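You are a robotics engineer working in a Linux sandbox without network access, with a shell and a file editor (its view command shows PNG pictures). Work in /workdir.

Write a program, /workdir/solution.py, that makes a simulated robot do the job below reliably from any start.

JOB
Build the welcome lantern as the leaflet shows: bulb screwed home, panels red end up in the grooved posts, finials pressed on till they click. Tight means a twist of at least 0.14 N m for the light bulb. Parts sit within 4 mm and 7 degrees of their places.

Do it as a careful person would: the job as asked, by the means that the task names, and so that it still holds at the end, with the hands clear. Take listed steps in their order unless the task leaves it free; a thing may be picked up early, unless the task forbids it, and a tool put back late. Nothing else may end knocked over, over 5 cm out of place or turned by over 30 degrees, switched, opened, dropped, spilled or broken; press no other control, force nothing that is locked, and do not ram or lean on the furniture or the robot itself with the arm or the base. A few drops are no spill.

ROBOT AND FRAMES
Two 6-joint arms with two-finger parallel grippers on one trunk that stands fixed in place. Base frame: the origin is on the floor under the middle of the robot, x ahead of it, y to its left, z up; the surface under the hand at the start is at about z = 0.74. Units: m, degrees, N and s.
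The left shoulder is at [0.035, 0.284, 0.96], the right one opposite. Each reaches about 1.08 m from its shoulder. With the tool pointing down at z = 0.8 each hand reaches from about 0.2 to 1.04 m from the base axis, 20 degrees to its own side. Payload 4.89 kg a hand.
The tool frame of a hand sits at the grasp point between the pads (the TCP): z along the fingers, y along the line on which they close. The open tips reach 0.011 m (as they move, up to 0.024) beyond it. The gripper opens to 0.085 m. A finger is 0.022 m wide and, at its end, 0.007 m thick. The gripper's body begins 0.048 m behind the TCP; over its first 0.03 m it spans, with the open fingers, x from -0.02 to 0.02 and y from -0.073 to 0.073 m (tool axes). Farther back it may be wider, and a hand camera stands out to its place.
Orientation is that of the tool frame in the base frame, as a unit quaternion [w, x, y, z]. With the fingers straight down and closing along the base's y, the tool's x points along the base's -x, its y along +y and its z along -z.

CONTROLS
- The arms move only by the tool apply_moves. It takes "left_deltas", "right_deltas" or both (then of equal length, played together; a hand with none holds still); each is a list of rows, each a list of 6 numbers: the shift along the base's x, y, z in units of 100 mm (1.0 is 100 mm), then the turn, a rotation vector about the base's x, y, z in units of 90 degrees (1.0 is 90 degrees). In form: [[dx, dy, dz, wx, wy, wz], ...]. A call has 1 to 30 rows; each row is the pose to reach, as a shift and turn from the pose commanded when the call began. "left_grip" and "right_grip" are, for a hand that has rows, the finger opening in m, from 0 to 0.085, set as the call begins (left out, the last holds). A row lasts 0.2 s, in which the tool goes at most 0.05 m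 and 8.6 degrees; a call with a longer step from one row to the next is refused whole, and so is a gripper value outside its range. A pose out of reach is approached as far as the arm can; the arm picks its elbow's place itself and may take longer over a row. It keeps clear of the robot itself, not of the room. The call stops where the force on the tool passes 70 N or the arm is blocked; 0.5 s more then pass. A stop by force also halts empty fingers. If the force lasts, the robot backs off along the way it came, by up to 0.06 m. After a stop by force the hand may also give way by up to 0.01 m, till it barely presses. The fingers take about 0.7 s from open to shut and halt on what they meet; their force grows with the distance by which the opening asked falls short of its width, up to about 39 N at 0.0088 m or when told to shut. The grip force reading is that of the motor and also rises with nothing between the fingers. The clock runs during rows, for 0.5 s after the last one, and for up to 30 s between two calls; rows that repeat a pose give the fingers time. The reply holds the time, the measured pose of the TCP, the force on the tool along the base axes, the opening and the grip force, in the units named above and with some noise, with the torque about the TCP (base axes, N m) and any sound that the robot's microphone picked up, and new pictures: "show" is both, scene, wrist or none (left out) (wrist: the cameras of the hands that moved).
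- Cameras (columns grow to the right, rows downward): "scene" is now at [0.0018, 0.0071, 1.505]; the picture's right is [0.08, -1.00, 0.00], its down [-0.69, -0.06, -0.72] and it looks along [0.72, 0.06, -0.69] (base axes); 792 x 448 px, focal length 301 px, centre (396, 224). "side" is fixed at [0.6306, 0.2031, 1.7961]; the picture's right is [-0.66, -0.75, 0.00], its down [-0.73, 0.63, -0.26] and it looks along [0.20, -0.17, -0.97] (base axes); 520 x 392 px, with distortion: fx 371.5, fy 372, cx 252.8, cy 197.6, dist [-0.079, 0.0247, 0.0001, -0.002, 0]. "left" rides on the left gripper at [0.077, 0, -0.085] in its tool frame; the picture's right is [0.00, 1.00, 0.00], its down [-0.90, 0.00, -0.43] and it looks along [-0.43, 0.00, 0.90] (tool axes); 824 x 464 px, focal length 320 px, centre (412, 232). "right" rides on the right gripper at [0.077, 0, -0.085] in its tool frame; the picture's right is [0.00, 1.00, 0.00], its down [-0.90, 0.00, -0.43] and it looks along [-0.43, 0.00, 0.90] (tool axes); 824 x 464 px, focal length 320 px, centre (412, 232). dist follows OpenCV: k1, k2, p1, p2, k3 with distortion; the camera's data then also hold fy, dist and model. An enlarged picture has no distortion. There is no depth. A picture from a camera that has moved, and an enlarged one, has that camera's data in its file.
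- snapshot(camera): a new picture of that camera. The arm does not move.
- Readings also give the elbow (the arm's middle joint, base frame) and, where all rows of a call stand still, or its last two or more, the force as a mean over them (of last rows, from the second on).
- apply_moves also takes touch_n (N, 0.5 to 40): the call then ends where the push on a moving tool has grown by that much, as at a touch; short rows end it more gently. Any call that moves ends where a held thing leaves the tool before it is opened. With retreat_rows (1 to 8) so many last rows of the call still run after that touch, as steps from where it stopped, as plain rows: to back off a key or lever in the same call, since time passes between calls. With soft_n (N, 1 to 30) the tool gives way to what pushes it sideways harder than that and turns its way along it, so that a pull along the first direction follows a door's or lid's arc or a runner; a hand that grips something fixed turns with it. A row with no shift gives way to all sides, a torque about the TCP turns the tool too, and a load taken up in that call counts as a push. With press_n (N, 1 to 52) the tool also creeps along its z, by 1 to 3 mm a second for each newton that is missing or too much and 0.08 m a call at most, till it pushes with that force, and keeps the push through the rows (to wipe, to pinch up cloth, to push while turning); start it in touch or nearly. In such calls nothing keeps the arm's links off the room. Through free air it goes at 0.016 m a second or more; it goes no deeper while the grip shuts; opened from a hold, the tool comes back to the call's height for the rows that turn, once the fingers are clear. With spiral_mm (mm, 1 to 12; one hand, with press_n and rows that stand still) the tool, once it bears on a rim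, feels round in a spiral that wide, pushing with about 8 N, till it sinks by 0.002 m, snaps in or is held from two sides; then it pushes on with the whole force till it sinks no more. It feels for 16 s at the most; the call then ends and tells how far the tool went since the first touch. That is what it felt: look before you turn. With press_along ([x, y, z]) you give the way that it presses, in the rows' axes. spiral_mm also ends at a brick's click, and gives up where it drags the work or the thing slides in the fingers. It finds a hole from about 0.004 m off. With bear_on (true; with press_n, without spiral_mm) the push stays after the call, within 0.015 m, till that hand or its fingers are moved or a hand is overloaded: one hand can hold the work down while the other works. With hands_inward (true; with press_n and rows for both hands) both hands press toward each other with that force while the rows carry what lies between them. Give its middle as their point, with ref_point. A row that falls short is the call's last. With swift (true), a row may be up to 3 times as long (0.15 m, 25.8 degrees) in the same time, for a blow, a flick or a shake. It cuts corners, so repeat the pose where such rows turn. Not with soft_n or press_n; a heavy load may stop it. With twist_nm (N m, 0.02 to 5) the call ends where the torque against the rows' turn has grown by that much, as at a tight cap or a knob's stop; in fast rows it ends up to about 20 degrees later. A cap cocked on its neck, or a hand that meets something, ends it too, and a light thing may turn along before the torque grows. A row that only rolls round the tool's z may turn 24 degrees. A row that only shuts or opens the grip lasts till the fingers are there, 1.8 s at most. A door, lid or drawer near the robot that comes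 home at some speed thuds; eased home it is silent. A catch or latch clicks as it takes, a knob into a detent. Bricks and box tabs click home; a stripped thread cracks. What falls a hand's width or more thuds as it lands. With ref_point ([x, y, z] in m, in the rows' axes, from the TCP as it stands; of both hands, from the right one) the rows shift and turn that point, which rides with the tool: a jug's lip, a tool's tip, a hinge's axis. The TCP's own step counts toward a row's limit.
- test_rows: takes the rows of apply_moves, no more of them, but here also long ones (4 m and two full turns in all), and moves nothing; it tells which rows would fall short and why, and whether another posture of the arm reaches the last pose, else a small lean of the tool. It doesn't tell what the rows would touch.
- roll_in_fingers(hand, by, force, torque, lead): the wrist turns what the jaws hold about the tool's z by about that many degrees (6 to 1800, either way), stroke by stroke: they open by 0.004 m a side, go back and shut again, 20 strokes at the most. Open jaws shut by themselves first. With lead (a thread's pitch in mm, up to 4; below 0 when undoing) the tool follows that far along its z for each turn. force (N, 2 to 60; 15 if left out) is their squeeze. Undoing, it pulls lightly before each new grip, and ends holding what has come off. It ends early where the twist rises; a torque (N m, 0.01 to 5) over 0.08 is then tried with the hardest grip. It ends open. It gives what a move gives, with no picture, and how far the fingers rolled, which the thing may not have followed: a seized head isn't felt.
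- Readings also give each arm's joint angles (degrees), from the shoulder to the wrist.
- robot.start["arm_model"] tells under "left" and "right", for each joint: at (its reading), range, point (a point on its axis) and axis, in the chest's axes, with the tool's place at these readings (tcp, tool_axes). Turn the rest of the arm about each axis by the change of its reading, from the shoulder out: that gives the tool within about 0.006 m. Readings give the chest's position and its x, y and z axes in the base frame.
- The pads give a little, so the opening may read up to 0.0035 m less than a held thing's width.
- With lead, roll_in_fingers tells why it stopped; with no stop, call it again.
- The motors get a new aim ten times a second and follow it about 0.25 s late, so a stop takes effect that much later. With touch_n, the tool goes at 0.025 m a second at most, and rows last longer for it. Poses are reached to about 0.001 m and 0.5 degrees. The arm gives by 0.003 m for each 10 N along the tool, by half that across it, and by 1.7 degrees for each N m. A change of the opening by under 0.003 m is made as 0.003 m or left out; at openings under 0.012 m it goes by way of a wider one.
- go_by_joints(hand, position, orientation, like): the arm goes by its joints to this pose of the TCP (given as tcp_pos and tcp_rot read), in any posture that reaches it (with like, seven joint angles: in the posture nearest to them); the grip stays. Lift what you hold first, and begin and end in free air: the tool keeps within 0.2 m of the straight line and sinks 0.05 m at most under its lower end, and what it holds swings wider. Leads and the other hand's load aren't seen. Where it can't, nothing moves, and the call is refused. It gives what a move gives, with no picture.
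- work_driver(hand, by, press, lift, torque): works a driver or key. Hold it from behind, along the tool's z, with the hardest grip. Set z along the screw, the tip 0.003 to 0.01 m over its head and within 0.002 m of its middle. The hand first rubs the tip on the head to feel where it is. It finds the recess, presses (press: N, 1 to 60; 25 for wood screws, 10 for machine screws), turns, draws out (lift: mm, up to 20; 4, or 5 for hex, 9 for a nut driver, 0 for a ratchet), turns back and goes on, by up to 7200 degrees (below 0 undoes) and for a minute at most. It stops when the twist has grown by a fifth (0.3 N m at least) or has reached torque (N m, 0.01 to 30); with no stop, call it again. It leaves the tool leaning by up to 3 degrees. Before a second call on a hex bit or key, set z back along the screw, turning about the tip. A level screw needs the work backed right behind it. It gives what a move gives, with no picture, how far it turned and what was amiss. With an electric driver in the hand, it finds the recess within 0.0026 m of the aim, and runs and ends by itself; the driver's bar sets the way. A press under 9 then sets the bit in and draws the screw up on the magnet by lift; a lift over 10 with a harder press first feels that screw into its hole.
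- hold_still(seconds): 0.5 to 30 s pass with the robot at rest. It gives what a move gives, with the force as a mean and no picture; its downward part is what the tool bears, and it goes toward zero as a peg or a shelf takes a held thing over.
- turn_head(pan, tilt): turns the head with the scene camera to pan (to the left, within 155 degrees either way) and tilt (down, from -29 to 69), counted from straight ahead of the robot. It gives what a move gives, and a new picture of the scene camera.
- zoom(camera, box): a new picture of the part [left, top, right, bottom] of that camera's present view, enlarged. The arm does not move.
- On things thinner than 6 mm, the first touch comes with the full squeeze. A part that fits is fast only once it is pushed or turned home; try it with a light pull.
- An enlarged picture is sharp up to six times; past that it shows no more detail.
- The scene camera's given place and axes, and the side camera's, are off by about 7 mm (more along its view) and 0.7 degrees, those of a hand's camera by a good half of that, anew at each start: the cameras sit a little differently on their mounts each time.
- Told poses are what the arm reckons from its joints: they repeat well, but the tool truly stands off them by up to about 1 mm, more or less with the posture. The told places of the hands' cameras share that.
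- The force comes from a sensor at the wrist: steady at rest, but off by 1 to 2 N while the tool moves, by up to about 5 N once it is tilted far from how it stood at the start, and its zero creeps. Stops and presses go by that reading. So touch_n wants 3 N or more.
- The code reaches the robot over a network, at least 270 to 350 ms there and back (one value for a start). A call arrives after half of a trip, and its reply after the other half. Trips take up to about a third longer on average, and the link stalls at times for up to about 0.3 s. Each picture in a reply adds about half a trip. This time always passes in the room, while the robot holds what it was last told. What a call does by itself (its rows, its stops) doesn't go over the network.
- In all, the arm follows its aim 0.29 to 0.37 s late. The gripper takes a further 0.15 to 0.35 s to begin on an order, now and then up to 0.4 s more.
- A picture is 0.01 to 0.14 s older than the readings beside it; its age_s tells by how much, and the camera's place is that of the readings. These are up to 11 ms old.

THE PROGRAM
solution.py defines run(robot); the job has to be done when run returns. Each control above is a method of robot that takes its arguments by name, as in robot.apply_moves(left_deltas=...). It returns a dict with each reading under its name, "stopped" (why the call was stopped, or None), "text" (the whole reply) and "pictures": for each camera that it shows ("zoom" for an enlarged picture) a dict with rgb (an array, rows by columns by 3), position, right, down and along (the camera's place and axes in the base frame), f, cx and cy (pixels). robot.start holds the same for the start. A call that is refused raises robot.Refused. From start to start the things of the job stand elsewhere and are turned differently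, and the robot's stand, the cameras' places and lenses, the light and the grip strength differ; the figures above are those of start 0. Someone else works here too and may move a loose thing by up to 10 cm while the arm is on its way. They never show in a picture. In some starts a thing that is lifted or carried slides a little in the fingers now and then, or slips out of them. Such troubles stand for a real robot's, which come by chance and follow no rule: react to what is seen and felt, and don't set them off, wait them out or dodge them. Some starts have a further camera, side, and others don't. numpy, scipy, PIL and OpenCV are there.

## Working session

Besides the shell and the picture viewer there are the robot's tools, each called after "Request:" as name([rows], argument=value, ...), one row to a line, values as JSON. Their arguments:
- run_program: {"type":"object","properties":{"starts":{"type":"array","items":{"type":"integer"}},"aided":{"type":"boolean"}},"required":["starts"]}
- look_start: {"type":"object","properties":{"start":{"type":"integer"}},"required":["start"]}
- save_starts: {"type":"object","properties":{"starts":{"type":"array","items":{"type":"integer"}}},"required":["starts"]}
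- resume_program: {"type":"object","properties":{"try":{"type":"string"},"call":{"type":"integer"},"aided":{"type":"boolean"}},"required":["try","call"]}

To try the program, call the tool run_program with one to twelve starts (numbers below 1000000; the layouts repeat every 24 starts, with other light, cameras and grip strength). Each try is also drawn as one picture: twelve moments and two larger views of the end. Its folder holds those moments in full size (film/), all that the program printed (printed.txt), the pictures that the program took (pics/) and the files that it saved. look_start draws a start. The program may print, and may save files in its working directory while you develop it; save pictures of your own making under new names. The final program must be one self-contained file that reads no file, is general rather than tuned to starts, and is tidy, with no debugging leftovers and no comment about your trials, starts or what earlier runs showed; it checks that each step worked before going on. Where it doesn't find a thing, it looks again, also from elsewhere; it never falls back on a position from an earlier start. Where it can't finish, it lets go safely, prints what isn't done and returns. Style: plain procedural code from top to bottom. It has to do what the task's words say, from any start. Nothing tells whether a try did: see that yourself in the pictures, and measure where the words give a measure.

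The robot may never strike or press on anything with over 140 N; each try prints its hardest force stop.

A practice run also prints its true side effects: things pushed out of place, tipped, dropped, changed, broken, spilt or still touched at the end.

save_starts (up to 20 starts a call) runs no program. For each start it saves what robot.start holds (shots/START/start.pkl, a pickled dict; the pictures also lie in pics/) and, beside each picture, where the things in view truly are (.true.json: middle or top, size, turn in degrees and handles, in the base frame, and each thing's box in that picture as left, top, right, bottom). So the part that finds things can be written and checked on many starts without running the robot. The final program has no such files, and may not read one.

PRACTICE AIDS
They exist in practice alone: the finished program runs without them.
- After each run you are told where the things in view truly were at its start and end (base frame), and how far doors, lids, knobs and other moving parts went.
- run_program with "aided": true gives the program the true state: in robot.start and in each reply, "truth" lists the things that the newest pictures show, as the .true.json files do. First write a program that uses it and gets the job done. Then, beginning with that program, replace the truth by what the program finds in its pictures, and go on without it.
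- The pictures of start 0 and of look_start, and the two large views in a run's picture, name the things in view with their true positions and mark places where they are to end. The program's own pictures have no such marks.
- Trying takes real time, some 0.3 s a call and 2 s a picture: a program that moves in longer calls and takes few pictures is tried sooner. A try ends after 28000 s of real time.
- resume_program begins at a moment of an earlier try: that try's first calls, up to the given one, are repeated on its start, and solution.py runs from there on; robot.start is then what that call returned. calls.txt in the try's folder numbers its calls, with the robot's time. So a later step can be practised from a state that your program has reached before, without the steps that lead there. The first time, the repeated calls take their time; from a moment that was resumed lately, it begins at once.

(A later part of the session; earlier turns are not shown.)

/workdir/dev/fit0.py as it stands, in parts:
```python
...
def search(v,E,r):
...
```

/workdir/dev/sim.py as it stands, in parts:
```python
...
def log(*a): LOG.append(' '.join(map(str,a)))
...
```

```bash
cd /workdir && for r in 033 036 038 039 043 045 056 057 061 062 063; do echo -n "$r: "; for d in runs/${r}_start*; do n=$(grep -c "slipped\|slid down" $d/printed.txt); [ $n -gt 0 ] && echo -n "${d##*start}($(grep -o 'the [a-z]* sli' $d/printed.txt | cut -d' ' -f2 | tr '\n' ' ')) "; done; echo; done; df -h /workdir | tail -1
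```

```text
033: 149(ring ) 153(panel ) 
036: 12(post panel finial ) 15(finial finial ) 19(panel ) 20(finial panel ) 
038: 63(panel ) 69(frame ) 70(base bulb ) 71(finial ) 
039: 168(post panel ) 169(finial ) 172(post frame ) 174(finial ) 176(panel ) 
043: 184(ring finial ) 187(ring ) 
045: 201(panel ) 202(panel frame finial ) 
056: 204(panel ) 207(finial ) 209(post ) 212(post frame finial ) 213(ring finial ) 
057: 218(panel finial ) 219(base frame ) 222(finial ) 226(base panel ) 227(panel ) 
061: 207(post ) 87(post frame frame ) 88(finial ) 93(finial ) 
062: 228(post finial ) 229(post ) 231(finial finial finial ) 232(frame ) 233(post ) 234(finial ) 
063: 242(panel panel ) 243(finial ) 244(finial ) 245(post ) 246(finial finial ) 247(post ) 248(frame finial ) 249(ring panel finial ) 251(finial post ) 
/dev/vda        252G   38G   44G  47% /
```

```bash
cd /workdir && cat dev/lost.py; grep -A28 "SLIP finial" runs/039_start169/log.txt | cut -c1-200 | head -50; ls runs/039_start169 | head -8; ls runs/039_start169 | wc -l
```

```text
# the searches of earlier runs as test cases
exec(open('/workdir/dev/off.py').read())
import re, time
def cases(run, first_only=True):
    lines=open(f'/workdir/runs/{run}/log.txt').read().split('\n')
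    files=sorted(glob.glob(f'/workdir/runs/{run}/v*survey.pkl'),key=lambda f:int(os.path.basename(f)[1:].split('_')[0]))
    g=0; seen=set()
    for k,l in enumerate(lines):
        if l.startswith('===== survey'): g+=1; fresh=False
        if l.startswith(('DROPPED','SLIP')): fresh=True
        if l.startswith('===== search'):
            g+=1
            if lines[k-1].startswith('STATE') and len(files)>=6*g:
                n=lines[k-1].split()[1]
                if fresh or not first_only: yield g-1, f'/workdir/runs/{run}/state_{n}.pkl', files[6*g-6:6*g]
            fresh=False
def setup(state, files):
    s=pickle.load(open(state,'rb'))
    for k in ('things','mounted','held','mount_error'): globals()[k].clear(); globals()[k].update(s[k])
    doubted.clear(); now.update(s['now'])
    if 'base' in things: place_base(things['base'])
    vs=[loadview(f) for f in files]; tr=[]
    for t in sum((v['truth'] for v in vs), []):
        if not any(q['name']==t['name'] and np.linalg.norm(np.subtract(q['centre'],t['centre']))<.005 for q in tr): tr.append(t)
    return vs, tr
def unmatched(kind, tr):
    known=[middle(n,T) for n,T in things.items() if kind_of(n)==kind]
    return [t for t in tr if t['name'].endswith(kind) and all(np.linalg.norm(m-t['centre'])>.008 for m in known)]
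SLIP finial 4 at (0.879 -0.042 0.958) yaw 57 lean 0>31 after 7.1 s
TROUBLE finial 4 the finial slipped out of the fingers
STATE 580 1429.2
===== search 1429.2
  still there? base (0.711 0.001 0.770) yaw 80 lean 0>0 0.81
  still there? panel rack (0.905 -0.244 0.740) yaw -172 lean 0>0 0.91
  still there? post rack (0.912 0.302 0.740) yaw -24 lean 0>0 0.92
    cand finial 4 (0.739 0.148 0.748) yaw 68 lean 84>68 merit 0.81 share 0.83 0 
    cand finial 4 (0.745 0.159 0.738) yaw -70 lean 1>-168 merit 0.80 share 0.73 0 
    cand finial 4 (0.745 0.154 0.738) yaw 99 lean 19>86 merit 0.78 share 0.69 0 
    cand finial 4 (0.699 -0.074 0.757) yaw -18 lean 83>-15 merit 0.46 share 0.63 0 
    cand finial 4 (0.711 0.148 0.856) yaw -145 lean 2>125 merit 0.45 share 0.43 0 
    cand finial 4 (0.708 0.146 0.878) yaw -68 lean 166>47 merit 0.42 share 0.46 0 
  found finial 4 (0.739 0.148 0.748) yaw 68 lean 84>68 score 1.64 
===== finial 4 1471.5
158 t1484 examine finial 4 left (0.745 0.169 0.748) yaw -101 lean 84>-101 share 0.88 
159 t1489 examine finial 4 left (0.746 0.168 0.747) yaw -80 lean 81>-101 share 0.84 
160 t1495 examine finial 4 left (0.746 0.169 0.747) yaw -80 lean 81>-101 share 0.89 
161 t1500 examine finial 4 left (0.746 0.168 0.747) yaw -80 lean 81>-101 share 0.79 
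162 t1508 examine finial 4 left (0.745 0.169 0.747) yaw -79 lean 81>-101 share 0.87 
   grip finial 4 left (0.743 0.157 0.769) yaw 79 lean 15>79 [0.0007 0.0996]
   closed on finial 4 0.0187 32.1 [-1.1  0.4 -0.4] off [-0.0001 -0.0004 -0.0004]
   set down finial 4 (0.712 0.349 0.748) yaw 174 lean 84>174 left -0.0005
===== finial 4 1534.9
163 t1537 examine finial 4 left (0.712 0.349 0.748) yaw 173 lean 84>173 share 0.87 
164 t1543 examine finial 4 left (0.712 0.349 0.747) yaw -141 lean 81>174 share 0.88 
165 t1554 examine finial 4 left (0.712 0.349 0.747) yaw -141 lean 81>174 share 0.90 
   grip finial 4 left (0.687 0.352 0.768) yaw 174 lean 45>174 [0.0002 0.0853]
   closed on finial 4 0.0184 31.6 [ 1.3 -1.4  0.1] off [0.0002 0.0007 0.0005]
calls.txt
film
film.png
log.txt
o007_examinering.jpg
o008_examinering.jpg
o009_examinering.jpg
o010_examinebulb.jpg
339
```

```bash
cd /workdir && cat > dev/t70.py <<'E'
# how far slipped / dropped parts went (from the logs)
import glob,re,numpy as np,sys
kind=sys.argv[1]; rows=[]
for f in sorted(glob.glob('/workdir/runs/*/log.txt')):
    L=open(f).read().split('\n')
    for k,l in enumerate(L):
        m=re.match(r'(SLIP|DROPPED) (%s ?\d?) at \((\S+) (\S+) (\S+)\) yaw \S+ lean (\d+)'%kind,l)
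        if not m: continue
        p=np.array([float(m[i]) for i in (3,4,5)]); end=None
        for l2 in L[k+1:]:
            if l2.startswith(('SLIP '+m[2],'DROPPED '+m[2])): break
            e=re.search(r'examine %s \w+ \((\S+) (\S+) (\S+)\).*share (\S+)'%m[2].strip(),l2)
            if e and float(e[4])>.65: end=np.array([float(e[i]) for i in (1,2,3)]); break
        rows.append((m[1],p[2],f.split('/')[3],p,int(m[6]),end))
for r in sorted(rows,key=lambda r:r[:2]):
    print(r[0][:4],r[2],r[3],'lean',r[4],'->',r[5], '' if r[5] is None else 'd %.3f dx %.3f'%(np.linalg.norm((r[5]-r[3])[:2]),(r[5]-r[3])[0]))
E
python3 dev/t70.py finial; cat dev/sim.py
```

```text
DROP 037_start47 [ 0.842 -0.186  0.77 ] lean 83 -> [ 0.638 -0.27   0.74 ] d 0.221 dx -0.204
DROP 040_start112 [ 0.698 -0.276  0.772] lean 96 -> [0.588 0.096 0.748] d 0.388 dx -0.110
DROP 037_start47 [ 0.723 -0.262  0.781] lean 90 -> [ 0.644 -0.246  0.748] d 0.081 dx -0.079
DROP 037_start47 [ 0.763 -0.292  0.782] lean 81 -> [ 0.806 -0.367  0.748] d 0.086 dx 0.043
DROP 037_start42 [ 0.739 -0.373  0.785] lean 83 -> [ 0.75  -0.216  0.739] d 0.157 dx 0.011
DROP 037_start36 [0.734 0.415 0.792] lean 81 -> [ 0.756 -0.294  0.748] d 0.709 dx 0.022
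DROP 037_start39 [0.958 0.03  0.794] lean 82 -> [ 0.956 -0.044  0.748] d 0.074 dx -0.002
DROP 024_start81 [ 0.688 -0.134  0.795] lean 83 -> [0.774 0.042 0.748] d 0.196 dx 0.086
DROP 037_start40 [ 0.644 -0.013  0.795] lean 84 -> [0.589 0.096 0.748] d 0.122 dx -0.055
DROP 037_start44 [0.757 0.11  0.809] lean 88 -> [ 0.68  -0.206  0.748] d 0.325 dx -0.077
DROP 024_start83 [0.628 0.049 0.81 ] lean 81 -> None 
DROP 040_start116 [0.759 0.001 0.813] lean 85 -> [0.646 0.097 0.748] d 0.148 dx -0.113
DROP 040_start117 [ 0.779 -0.337  0.878] lean 84 -> [ 0.705 -0.15   0.748] d 0.201 dx -0.074
DROP 040_start112 [ 0.72  -0.15   0.919] lean 23 -> [ 0.772 -0.222  0.748] d 0.089 dx 0.052
DROP 037_start41 [ 0.831 -0.106  0.934] lean 30 -> [ 0.795 -0.211  0.748] d 0.111 dx -0.036
DROP 040_start118 [ 0.801 -0.14   0.935] lean 5 -> [ 0.681 -0.261  0.74 ] d 0.170 dx -0.120
DROP 037_start46 [0.651 0.051 0.941] lean 0 -> [0.65  0.05  0.909] d 0.001 dx -0.001
DROP 040_start118 [0.761 0.059 0.947] lean 0 -> [0.807 0.01  0.748] d 0.067 dx 0.046
DROP 037_start36 [0.659 0.051 0.949] lean 0 -> [ 0.648 -0.215  0.748] d 0.266 dx -0.011
SLIP 025_start106 [ 0.722 -0.52   0.762] lean 84 -> [ 0.687 -0.284  0.748] d 0.239 dx -0.035
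SLIP 061_start93 [ 0.713 -0.366  0.762] lean 81 -> [ 0.705 -0.148  0.748] d 0.218 dx -0.008
SLIP 036_start15 [ 1.024 -0.124  0.763] lean 84 -> [ 1.03  -0.121  0.748] d 0.007 dx 0.006
SLIP 055_start1034 [ 0.715 -0.318  0.77 ] lean 84 -> [ 0.625 -0.323  0.748] d 0.090 dx -0.090
SLIP 025_start100 [ 0.762 -0.268  0.777] lean 85 -> [ 0.787 -0.311  0.748] d 0.050 dx 0.025
SLIP 036_start20 [ 0.719 -0.044  0.792] lean 86 -> [ 0.65  -0.031  0.748] d 0.070 dx -0.069
SLIP 040_start118 [0.845 0.052 0.792] lean 81 -> [ 0.896 -0.073  0.748] d 0.135 dx 0.051
SLIP 039_start174 [0.696 0.085 0.799] lean 84 -> [ 0.642 -0.25   0.739] d 0.339 dx -0.054
SLIP 046_start181 [ 0.812 -0.359  0.8  ] lean 77 -> [ 0.86  -0.383  0.748] d 0.054 dx 0.048
SLIP 036_start15 [ 0.965 -0.072  0.808] lean 89 -> [0.69  0.171 0.748] d 0.367 dx -0.275
SLIP 031_start122 [ 0.906 -0.159  0.811] lean 83 -> [ 0.894 -0.048  0.748] d 0.112 dx -0.012
SLIP 037_start39 [ 0.958 -0.195  0.811] lean 93 -> [ 0.912 -0.195  0.748] d 0.046 dx -0.046
SLIP 038_start71 [ 0.712 -0.306  0.811] lean 81 -> [ 0.638 -0.271  0.74 ] d 0.082 dx -0.074
SLIP 031_start123 [ 0.72  -0.439  0.813] lean 84 -> [ 1.011 -0.125  0.748] d 0.428 dx 0.291
SLIP 040_start113 [ 0.717 -0.036  0.813] lean 84 -> [ 0.712 -0.388  0.748] d 0.352 dx -0.005
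SLIP 061_start88 [ 0.711 -0.298  0.816] lean 84 -> [ 0.711 -0.331  0.748] d 0.033 dx 0.000
SLIP 019_start48 [ 0.679 -0.204  0.824] lean 83 -> [ 0.758 -0.535  0.748] d 0.340 dx 0.079
SLIP 019_start48 [ 0.762 -0.364  0.841] lean 58 -> [ 0.796 -0.409  0.748] d 0.056 dx 0.034
SLIP 040_start113 [ 0.771 -0.321  0.854] lean 84 -> [ 0.73  -0.388  0.748] d 0.079 dx -0.041
SLIP 055_start1034 [ 0.741 -0.174  0.864] lean 0 -> [ 0.713 -0.301  0.748] d 0.130 dx -0.028
SLIP 031_start123 [ 0.74  -0.13   0.888] lean 38 -> [ 0.696 -0.212  0.741] d 0.093 dx -0.044
SLIP 031_start126 [ 0.875 -0.004  0.899] lean 36 -> [0.749 0.133 0.748] d 0.186 dx -0.126
SLIP 046_start202 [ 0.828 -0.165  0.907] lean 39 -> [ 0.821 -0.148  0.748] d 0.018 dx -0.007
SLIP 031_start124 [ 0.726 -0.2    0.919] lean 9 -> [ 0.689 -0.237  0.74 ] d 0.052 dx -0.037
SLIP 037_start36 [ 0.667 -0.277  0.92 ] lean 82 -> [0.662 0.052 0.909] d 0.329 dx -0.005
SLIP 025_start102 [0.83  0.138 0.925] lean 14 -> [ 0.872 -0.17   0.748] d 0.311 dx 0.042
SLIP 031_start126 [ 0.726 -0.077  0.932] lean 0 -> [ 0.614 -0.241  0.748] d 0.199 dx -0.112
SLIP 037_start47 [ 0.859 -0.027  0.932] lean 7 -> [1.    0.039 0.748] d 0.156 dx 0.141
SLIP 036_start12 [ 0.667 -0.065  0.937] lean 1 -> [ 0.677 -0.231  0.748] d 0.166 dx 0.010
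SLIP 055_start1141 [0.74  0.141 0.937] lean 3 -> [0.613 0.081 0.748] d 0.140 dx -0.127
SLIP 025_start103 [0.829 0.035 0.948] lean 0 -> [ 1.032 -0.142  0.748] d 0.269 dx 0.203
SLIP 031_start126 [ 0.749 -0.125  0.948] lean 0 -> [ 0.642 -0.249  0.74 ] d 0.164 dx -0.107
SLIP 039_start169 [ 0.879 -0.042  0.958] lean 0 -> [0.745 0.169 0.748] d 0.250 dx -0.134
SLIP 055_start1034 [ 0.696 -0.167  0.971] lean 72 -> [ 0.777 -0.328  0.748] d 0.180 dx 0.081
# planning-only simulator: perfect knowledge, no pictures
exec(open('/workdir/dev/off.py').read())
import time
LOG=[]
def log(*a): LOG.append(' '.join(map(str,a)))
def note(*a): pass
def call(control, **a):
    now['text']=''; now['t']=now.get('t',0)+1; stopped=None
    if control=='apply_moves':
        for h in SIDE:
            if h+'_deltas' in a:
                r=np.array(a[h+'_deltas'][-1]); T=tool(h); w=opening(h)
                if h+'_grip' in a:
                    w=a[h+'_grip']
                    if w==0 and now.get('aim'): w=WIDTH[kind_of(now['aim'])]
                settool(h, at(T[:3,3]+r[:3]/10, turn(r[3:]*90)@T), w)
                if not within_reach(posture(h,tool(h)),0.817)[0]: log('UNREACH',h,fmt(tool(h)@DOWN)); now['bad']=now.get('bad',0)+1
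        if 'press_n' in a: now['clicked']=True
    if control=='roll_in_fingers': stopped='torque asked for'
    return {'stopped':stopped,'text':''}
for h in SIDE: now[h+'_force']=[0,0,0]; now[h+'_grip_force']=0
now['ncall']=0; now['stopped']=None
def save_state(tag): pass
def take_picture(hand, points=None, margin=0): return camera_at(hand, tool(hand), opening(hand))
def examine(name, views): now['aim']=name; return len(views)>1
def read_grooves(name, T, views): return T, True
def measure_held(hand): pass
def find_base_again(hand):
    look_from_elsewhere(hand,'base',things['base'],[]); place_base(things['base'])
def bulb_height(hand):
    look_from_elsewhere(hand, "bulb", things['bulb'], [], SLANTED); return 0.0606
def lower(hand, goal): straight(hand, goal); return 0.0
def check_standing(hand, name): pass
def look_again(): raise RuntimeError('lost')
LAY=pickle.load(open('/workdir/dev/layouts.pkl','rb'))
def setup(k, seed=None):
    tries.clear(); bad_grips.clear(); things.clear(); mounted.clear(); held.clear(); LOG.clear(); now['bad']=0; now['t']=0
    T,now['table'],now['table top']=LAY[k]; things.update({n:U.copy() for n,U in T.items()}); place_base(things['base'])
    for h in SIDE: settool(h,parked(h))
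    if seed is not None:
        rng=np.random.default_rng(seed)
        for n in small_loose_parts(): del things[n]
        for n in ['ring','bulb']+['finial %d'%i for i in (1,2,3,4)]: scatter(n,rng)
def scatter(n,rng,box=((.61,-.45),(1.04,.33)),room=0.025,rest=None):
    things.pop(n,None)
    while True:
        R=RESTING[kind_of(n)][int(n=='finial 3')] if rest is None else rest
        U=shift(*rng.uniform(*box),TABLE)@turn(Z,rng.uniform(0,360))@R
        P=extent(n,U)
        if distance_to_things(P).min()>room and inland(P).min()>.02 and np.hypot(*U[:2,3])<1.06: things[n]=U; return
def go(until=None):
    done.clear(); done.add('survey'); out=[]
    while (step:=next_step(None)) and len(out)<2:
        title,action,args=step
        if title==until: break
        tries[title]+=1
        if tries[title]>5: out.append(title+' loops'); break
        log('=====',title); where=fmt(things[title]) if title in things else ''
        try: action(*args); done.add(title)
        except Trouble as e:
            out.append(f'{title} {where}: {e}'); come_clear()
    return out
if __name__=='__main__':
    for a in sys.argv[1:]:
        k,seed=(list(map(int,a.split(':')))+[None])[:2]
        t0=time.time(); setup(k,seed); out=go()
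        print(a,out or 'ok','aside',[l.split('(')[0].split('down')[1].strip() for l in LOG if 'set down' in l],'unreach',now['bad'],'%.0fs'%(time.time()-t0),flush=True)
```

```bash
cd /workdir && cat dev/off.py; cat dev/e16.py; python3 - <<'E'
import pickle,glob
for f in sorted(glob.glob('/workdir/runs/061_start93/v*examinefinial*.pkl'))[:12:2]:
    v=pickle.load(open(f,'rb')); print(f[-26:], [{k:x for k,x in t.items() if k not in('name','box')} for t in v['truth'] if 'finial' in t['name']][:2])
E
grep "examine finial\|STATE" runs/061_start93/log.txt | head -24
```

```text
import sys, json, glob, os; sys.path.insert(0,'/workdir')
from tools import montage
for _f in sorted(glob.glob('/workdir/dev/p[0-9]_*.py'))+['/workdir/dev/dbg.py']:
    exec(compile(open(_f).read(), _f, 'exec'))
def settool(hand, T, width=.085):
    q = Rotation.from_matrix(T[:3,:3]).as_quat(); now[hand+'_tcp_pos']=T[:3,3]; now[hand+'_tcp_rot']=[q[3],*q[:3]]; now[hand+'_width']=width
now['table']=shift(0.45,0,TABLE)
for _h in SIDE: settool(_h, parked(_h))
def fake(hand, p, width=0.085):
    axes = np.array([p["right"], p["down"], p["along"]], float).T
    C = shift(*p['position']); C[:3,:3]=Rotation.from_matrix(axes).as_matrix()
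    T = C @ inv(HAND_CAMERA); q = Rotation.from_matrix(T[:3,:3]).as_quat()
    now[hand+'_tcp_pos']=T[:3,3]; now[hand+'_tcp_rot']=[q[3],*q[:3]]; now[hand+'_width']=width
    return view_of(hand, p)
def loadpng(hand, f, width=0.085):
    p=json.load(open(f[:-4]+'.json')); p['rgb']=cv2.imread(f)[...,::-1].copy(); return fake(hand,p,width)
def loadpkl(hand, f, width=0.085):
    p=pickle.load(open(f,'rb'))
    if p['rgb'].ndim<3: p['rgb']=cv2.imdecode(p['rgb'],1)
    v=fake(hand,p,p.get('opening',width)); v['truth']=p.get('truth'); return v
def loadview(f):
    v=pickle.load(open(f,'rb')); rgb=cv2.imdecode(v['jpg'],1).astype(np.float32)
    v['rgb']=rgb; v['tone']=np.sqrt(cv2.GaussianBlur(rgb,(0,0),0.8)); return v

def log(*a): print(*a)
def survey_data(s, run='017'):
    vs=[loadview(f) for f in sorted(glob.glob(f'/workdir/runs/{run}_start{s}/v*survey.pkl'))][:6]
    seen=[]
    for t in sum((v['truth'] for v in vs), []):
        if not any(q['name']==t['name'] and np.linalg.norm(np.subtract(q['centre'],t['centre']))<.01 for q in seen): seen.append(t)
    return vs, seen
def plan_picture(extra=(), out='/tmp/plan.png'):
    im=np.full((520,1000,3),255,np.uint8); px=lambda P:(np.c_[500-P[:,1]*800,520-(P[:,0]-.5)*800]).astype(np.int32)
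    cv2.polylines(im,[px(apply(now['table'],[(0,-1,0),(0,1,0)]))],False,(0,0,0),1)
    for n,T in list(things.items())+list(extra):
        for m,h in BULK[kind_of(n)]:
            P=apply(T,lattice(*[(a-b,a+b) for a,b in zip(m,h)])); cv2.polylines(im,[cv2.convexHull(px(P))],True,(200,0,0) if n in things and T is things[n] else (0,0,255),1)
    cv2.imwrite(out,im); return im
# resume from one of these states (picked by the robot's time) and stop when the next kind comes up
STATES = ['040_start119/state_470', '040_start113/state_490']
_run, _next_step = run, next_step
def run(robot):
    global RESUME
    RESUME = min((f'/workdir/runs/{s}.pkl' for s in STATES), key=lambda p: abs(pickle.load(open(p, 'rb'))['t'] - robot.start['t']))
    log('RESUME', RESUME, robot.start['t']); _run(robot)
def next_step(last):
    kind = now.setdefault('until', now.get('turn')); step = _next_step(last)
    return step if now.get('turn') == kind else None
93/v010_examinefinial4.pkl [{'centre': [0.815, -0.089, 0.749], 'size': [0.019, 0.019, 0.025], 'yaw': 33.0, 'tilt': 84, 'foot_top_z': [0.738, 0.76]}, {'centre': [0.652, 0.0, 0.749], 'size': [0.019, 0.019, 0.025], 'yaw': 7.0, 'tilt': 84, 'foot_top_z': [0.738, 0.76]}]
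93/v012_examinefinial4.pkl [{'centre': [0.815, -0.089, 0.749], 'size': [0.019, 0.019, 0.025], 'yaw': 33.0, 'tilt': 84, 'foot_top_z': [0.738, 0.76]}, {'centre': [0.652, 0.0, 0.749], 'size': [0.019, 0.019, 0.025], 'yaw': 7.0, 'tilt': 84, 'foot_top_z': [0.738, 0.76]}]
93/v143_examinefinial1.pkl [{'centre': [0.815, -0.089, 0.749], 'size': [0.019, 0.019, 0.025], 'yaw': 33.0, 'tilt': 84, 'foot_top_z': [0.738, 0.76]}, {'centre': [0.699, -0.296, 0.749], 'size': [0.019, 0.019, 0.025], 'yaw': 77.0, 'tilt': 81, 'foot_top_z': [0.735, 0.763]}]
93/v145_examinefinial1.pkl [{'centre': [0.815, -0.089, 0.749], 'size': [0.019, 0.019, 0.025], 'yaw': 33.0, 'tilt': 84, 'foot_top_z': [0.738, 0.76]}, {'centre': [0.699, -0.296, 0.749], 'size': [0.019, 0.019, 0.025], 'yaw': 77.0, 'tilt': 81, 'foot_top_z': [0.735, 0.763]}]
93/v147_examinefinial1.pkl [{'centre': [0.7, -0.367, 0.749], 'size': [0.019, 0.019, 0.025], 'yaw': 71.0, 'tilt': 81, 'foot_top_z': [0.735, 0.763]}, {'centre': [0.699, -0.296, 0.749], 'size': [0.019, 0.019, 0.025], 'yaw': 77.0, 'tilt': 81, 'foot_top_z': [0.735, 0.763]}]
93/v149_examinefinial1.pkl [{'centre': [0.7, -0.367, 0.749], 'size': [0.019, 0.019, 0.025], 'yaw': 71.0, 'tilt': 81, 'foot_top_z': [0.735, 0.763]}, {'centre': [0.699, -0.296, 0.749], 'size': [0.019, 0.019, 0.025], 'yaw': 77.0, 'tilt': 81, 'foot_top_z': [0.735, 0.763]}]
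 10 t 225 examine finial 4 right (0.665 0.002 0.748) yaw -174 lean 84>-174 share 0.87 err [1 1 1] yaw 7 tilt 84
 11 t 230 examine finial 4 right (0.665 0.001 0.748) yaw -174 lean 84>-174 share 0.90 err [1 0 1] yaw 7 tilt 84
 12 t 236 examine finial 4 right (0.665 0.002 0.748) yaw -173 lean 84>-173 share 0.86 err [1 1 1] yaw 7 tilt 84
142 t1324 examine finial 1 right (0.826 -0.082 0.748) yaw -146 lean 84>-146 share 0.87 err [1 0 1] yaw 33 tilt 84
143 t1331 examine finial 1 right (0.825 -0.082 0.748) yaw -146 lean 84>-146 share 0.87 err [0 0 1] yaw 33 tilt 84
144 t1339 examine finial 1 right (0.826 -0.082 0.748) yaw -146 lean 84>-146 share 0.87 err [1 1 1] yaw 33 tilt 84
145 t1346 examine finial 1 right (0.825 -0.083 0.748) yaw -146 lean 84>-146 share 0.87 err [1 0 1] yaw 33 tilt 84
146 t1352 examine finial 1 right (0.825 -0.082 0.748) yaw -147 lean 84>-147 share 0.85 err [0 1 1] yaw 33 tilt 84
147 t1386 examine finial 1 right (0.713 -0.366 0.748) yaw -178 lean 84>-178 share 0.87 err [1 0 1] yaw 71 tilt 81
148 t1391 examine finial 1 right (0.712 -0.366 0.747) yaw -139 lean 81>-178 share 0.88 err [1 0 0] yaw 71 tilt 81
149 t1397 examine finial 1 right (0.713 -0.366 0.747) yaw -139 lean 81>-178 share 0.86 err [1 1 0] yaw 71 tilt 81
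STATE 552 1423.5
156 t1485 examine finial 1 right (0.705 -0.148 0.748) yaw -97 lean 84>-97 share 0.89 err [0 1 1] yaw 83 tilt 84
157 t1490 examine finial 1 right (0.704 -0.149 0.748) yaw -98 lean 84>-98 share 0.87 err [0 0 1] yaw 83 tilt 84
158 t1498 examine finial 1 right (0.704 -0.149 0.748) yaw -97 lean 84>-97 share 0.89 err [0 0 1] yaw 83 tilt 84
169 t1602 examine finial 2 right (0.712 -0.295 0.748) yaw -173 lean 84>-173 share 0.84 err [1 0 1] yaw 77 tilt 81
170 t1607 examine finial 2 right (0.712 -0.295 0.747) yaw 159 lean 81>-173 share 0.89 err [1 0 0] yaw 77 tilt 81
171 t1612 examine finial 2 right (0.712 -0.295 0.747) yaw 159 lean 81>-173 share 0.85 err [1 0 0] yaw 77 tilt 81
182 t1709 examine finial 3 right (0.779 -0.336 0.748) yaw 177 lean 84>177 share 0.87 err [0 0 1] yaw -3 tilt 84
183 t1714 examine finial 3 right (0.779 -0.335 0.748) yaw 177 lean 84>177 share 0.90 err [0 1 1] yaw -3 tilt 84
184 t1718 examine finial 3 right (0.779 -0.336 0.748) yaw 176 lean 84>176 share 0.92 err [0 0 1] yaw -3 tilt 84
191 t1797 examine finial 4 right (0.726 -0.338 0.748) yaw -172 lean 84>-172 share 0.88 err [1 0 1] yaw 102 tilt 81
192 t1802 examine finial 4 right (0.726 -0.338 0.747) yaw -144 lean 81>-171 share 0.87 err [1 0 0] yaw 102 tilt 81
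193 t1809 examine finial 4 right (0.726 -0.338 0.747) yaw -144 lean 81>-172 share 0.84 err [1 0 0] yaw 102 tilt 81
```

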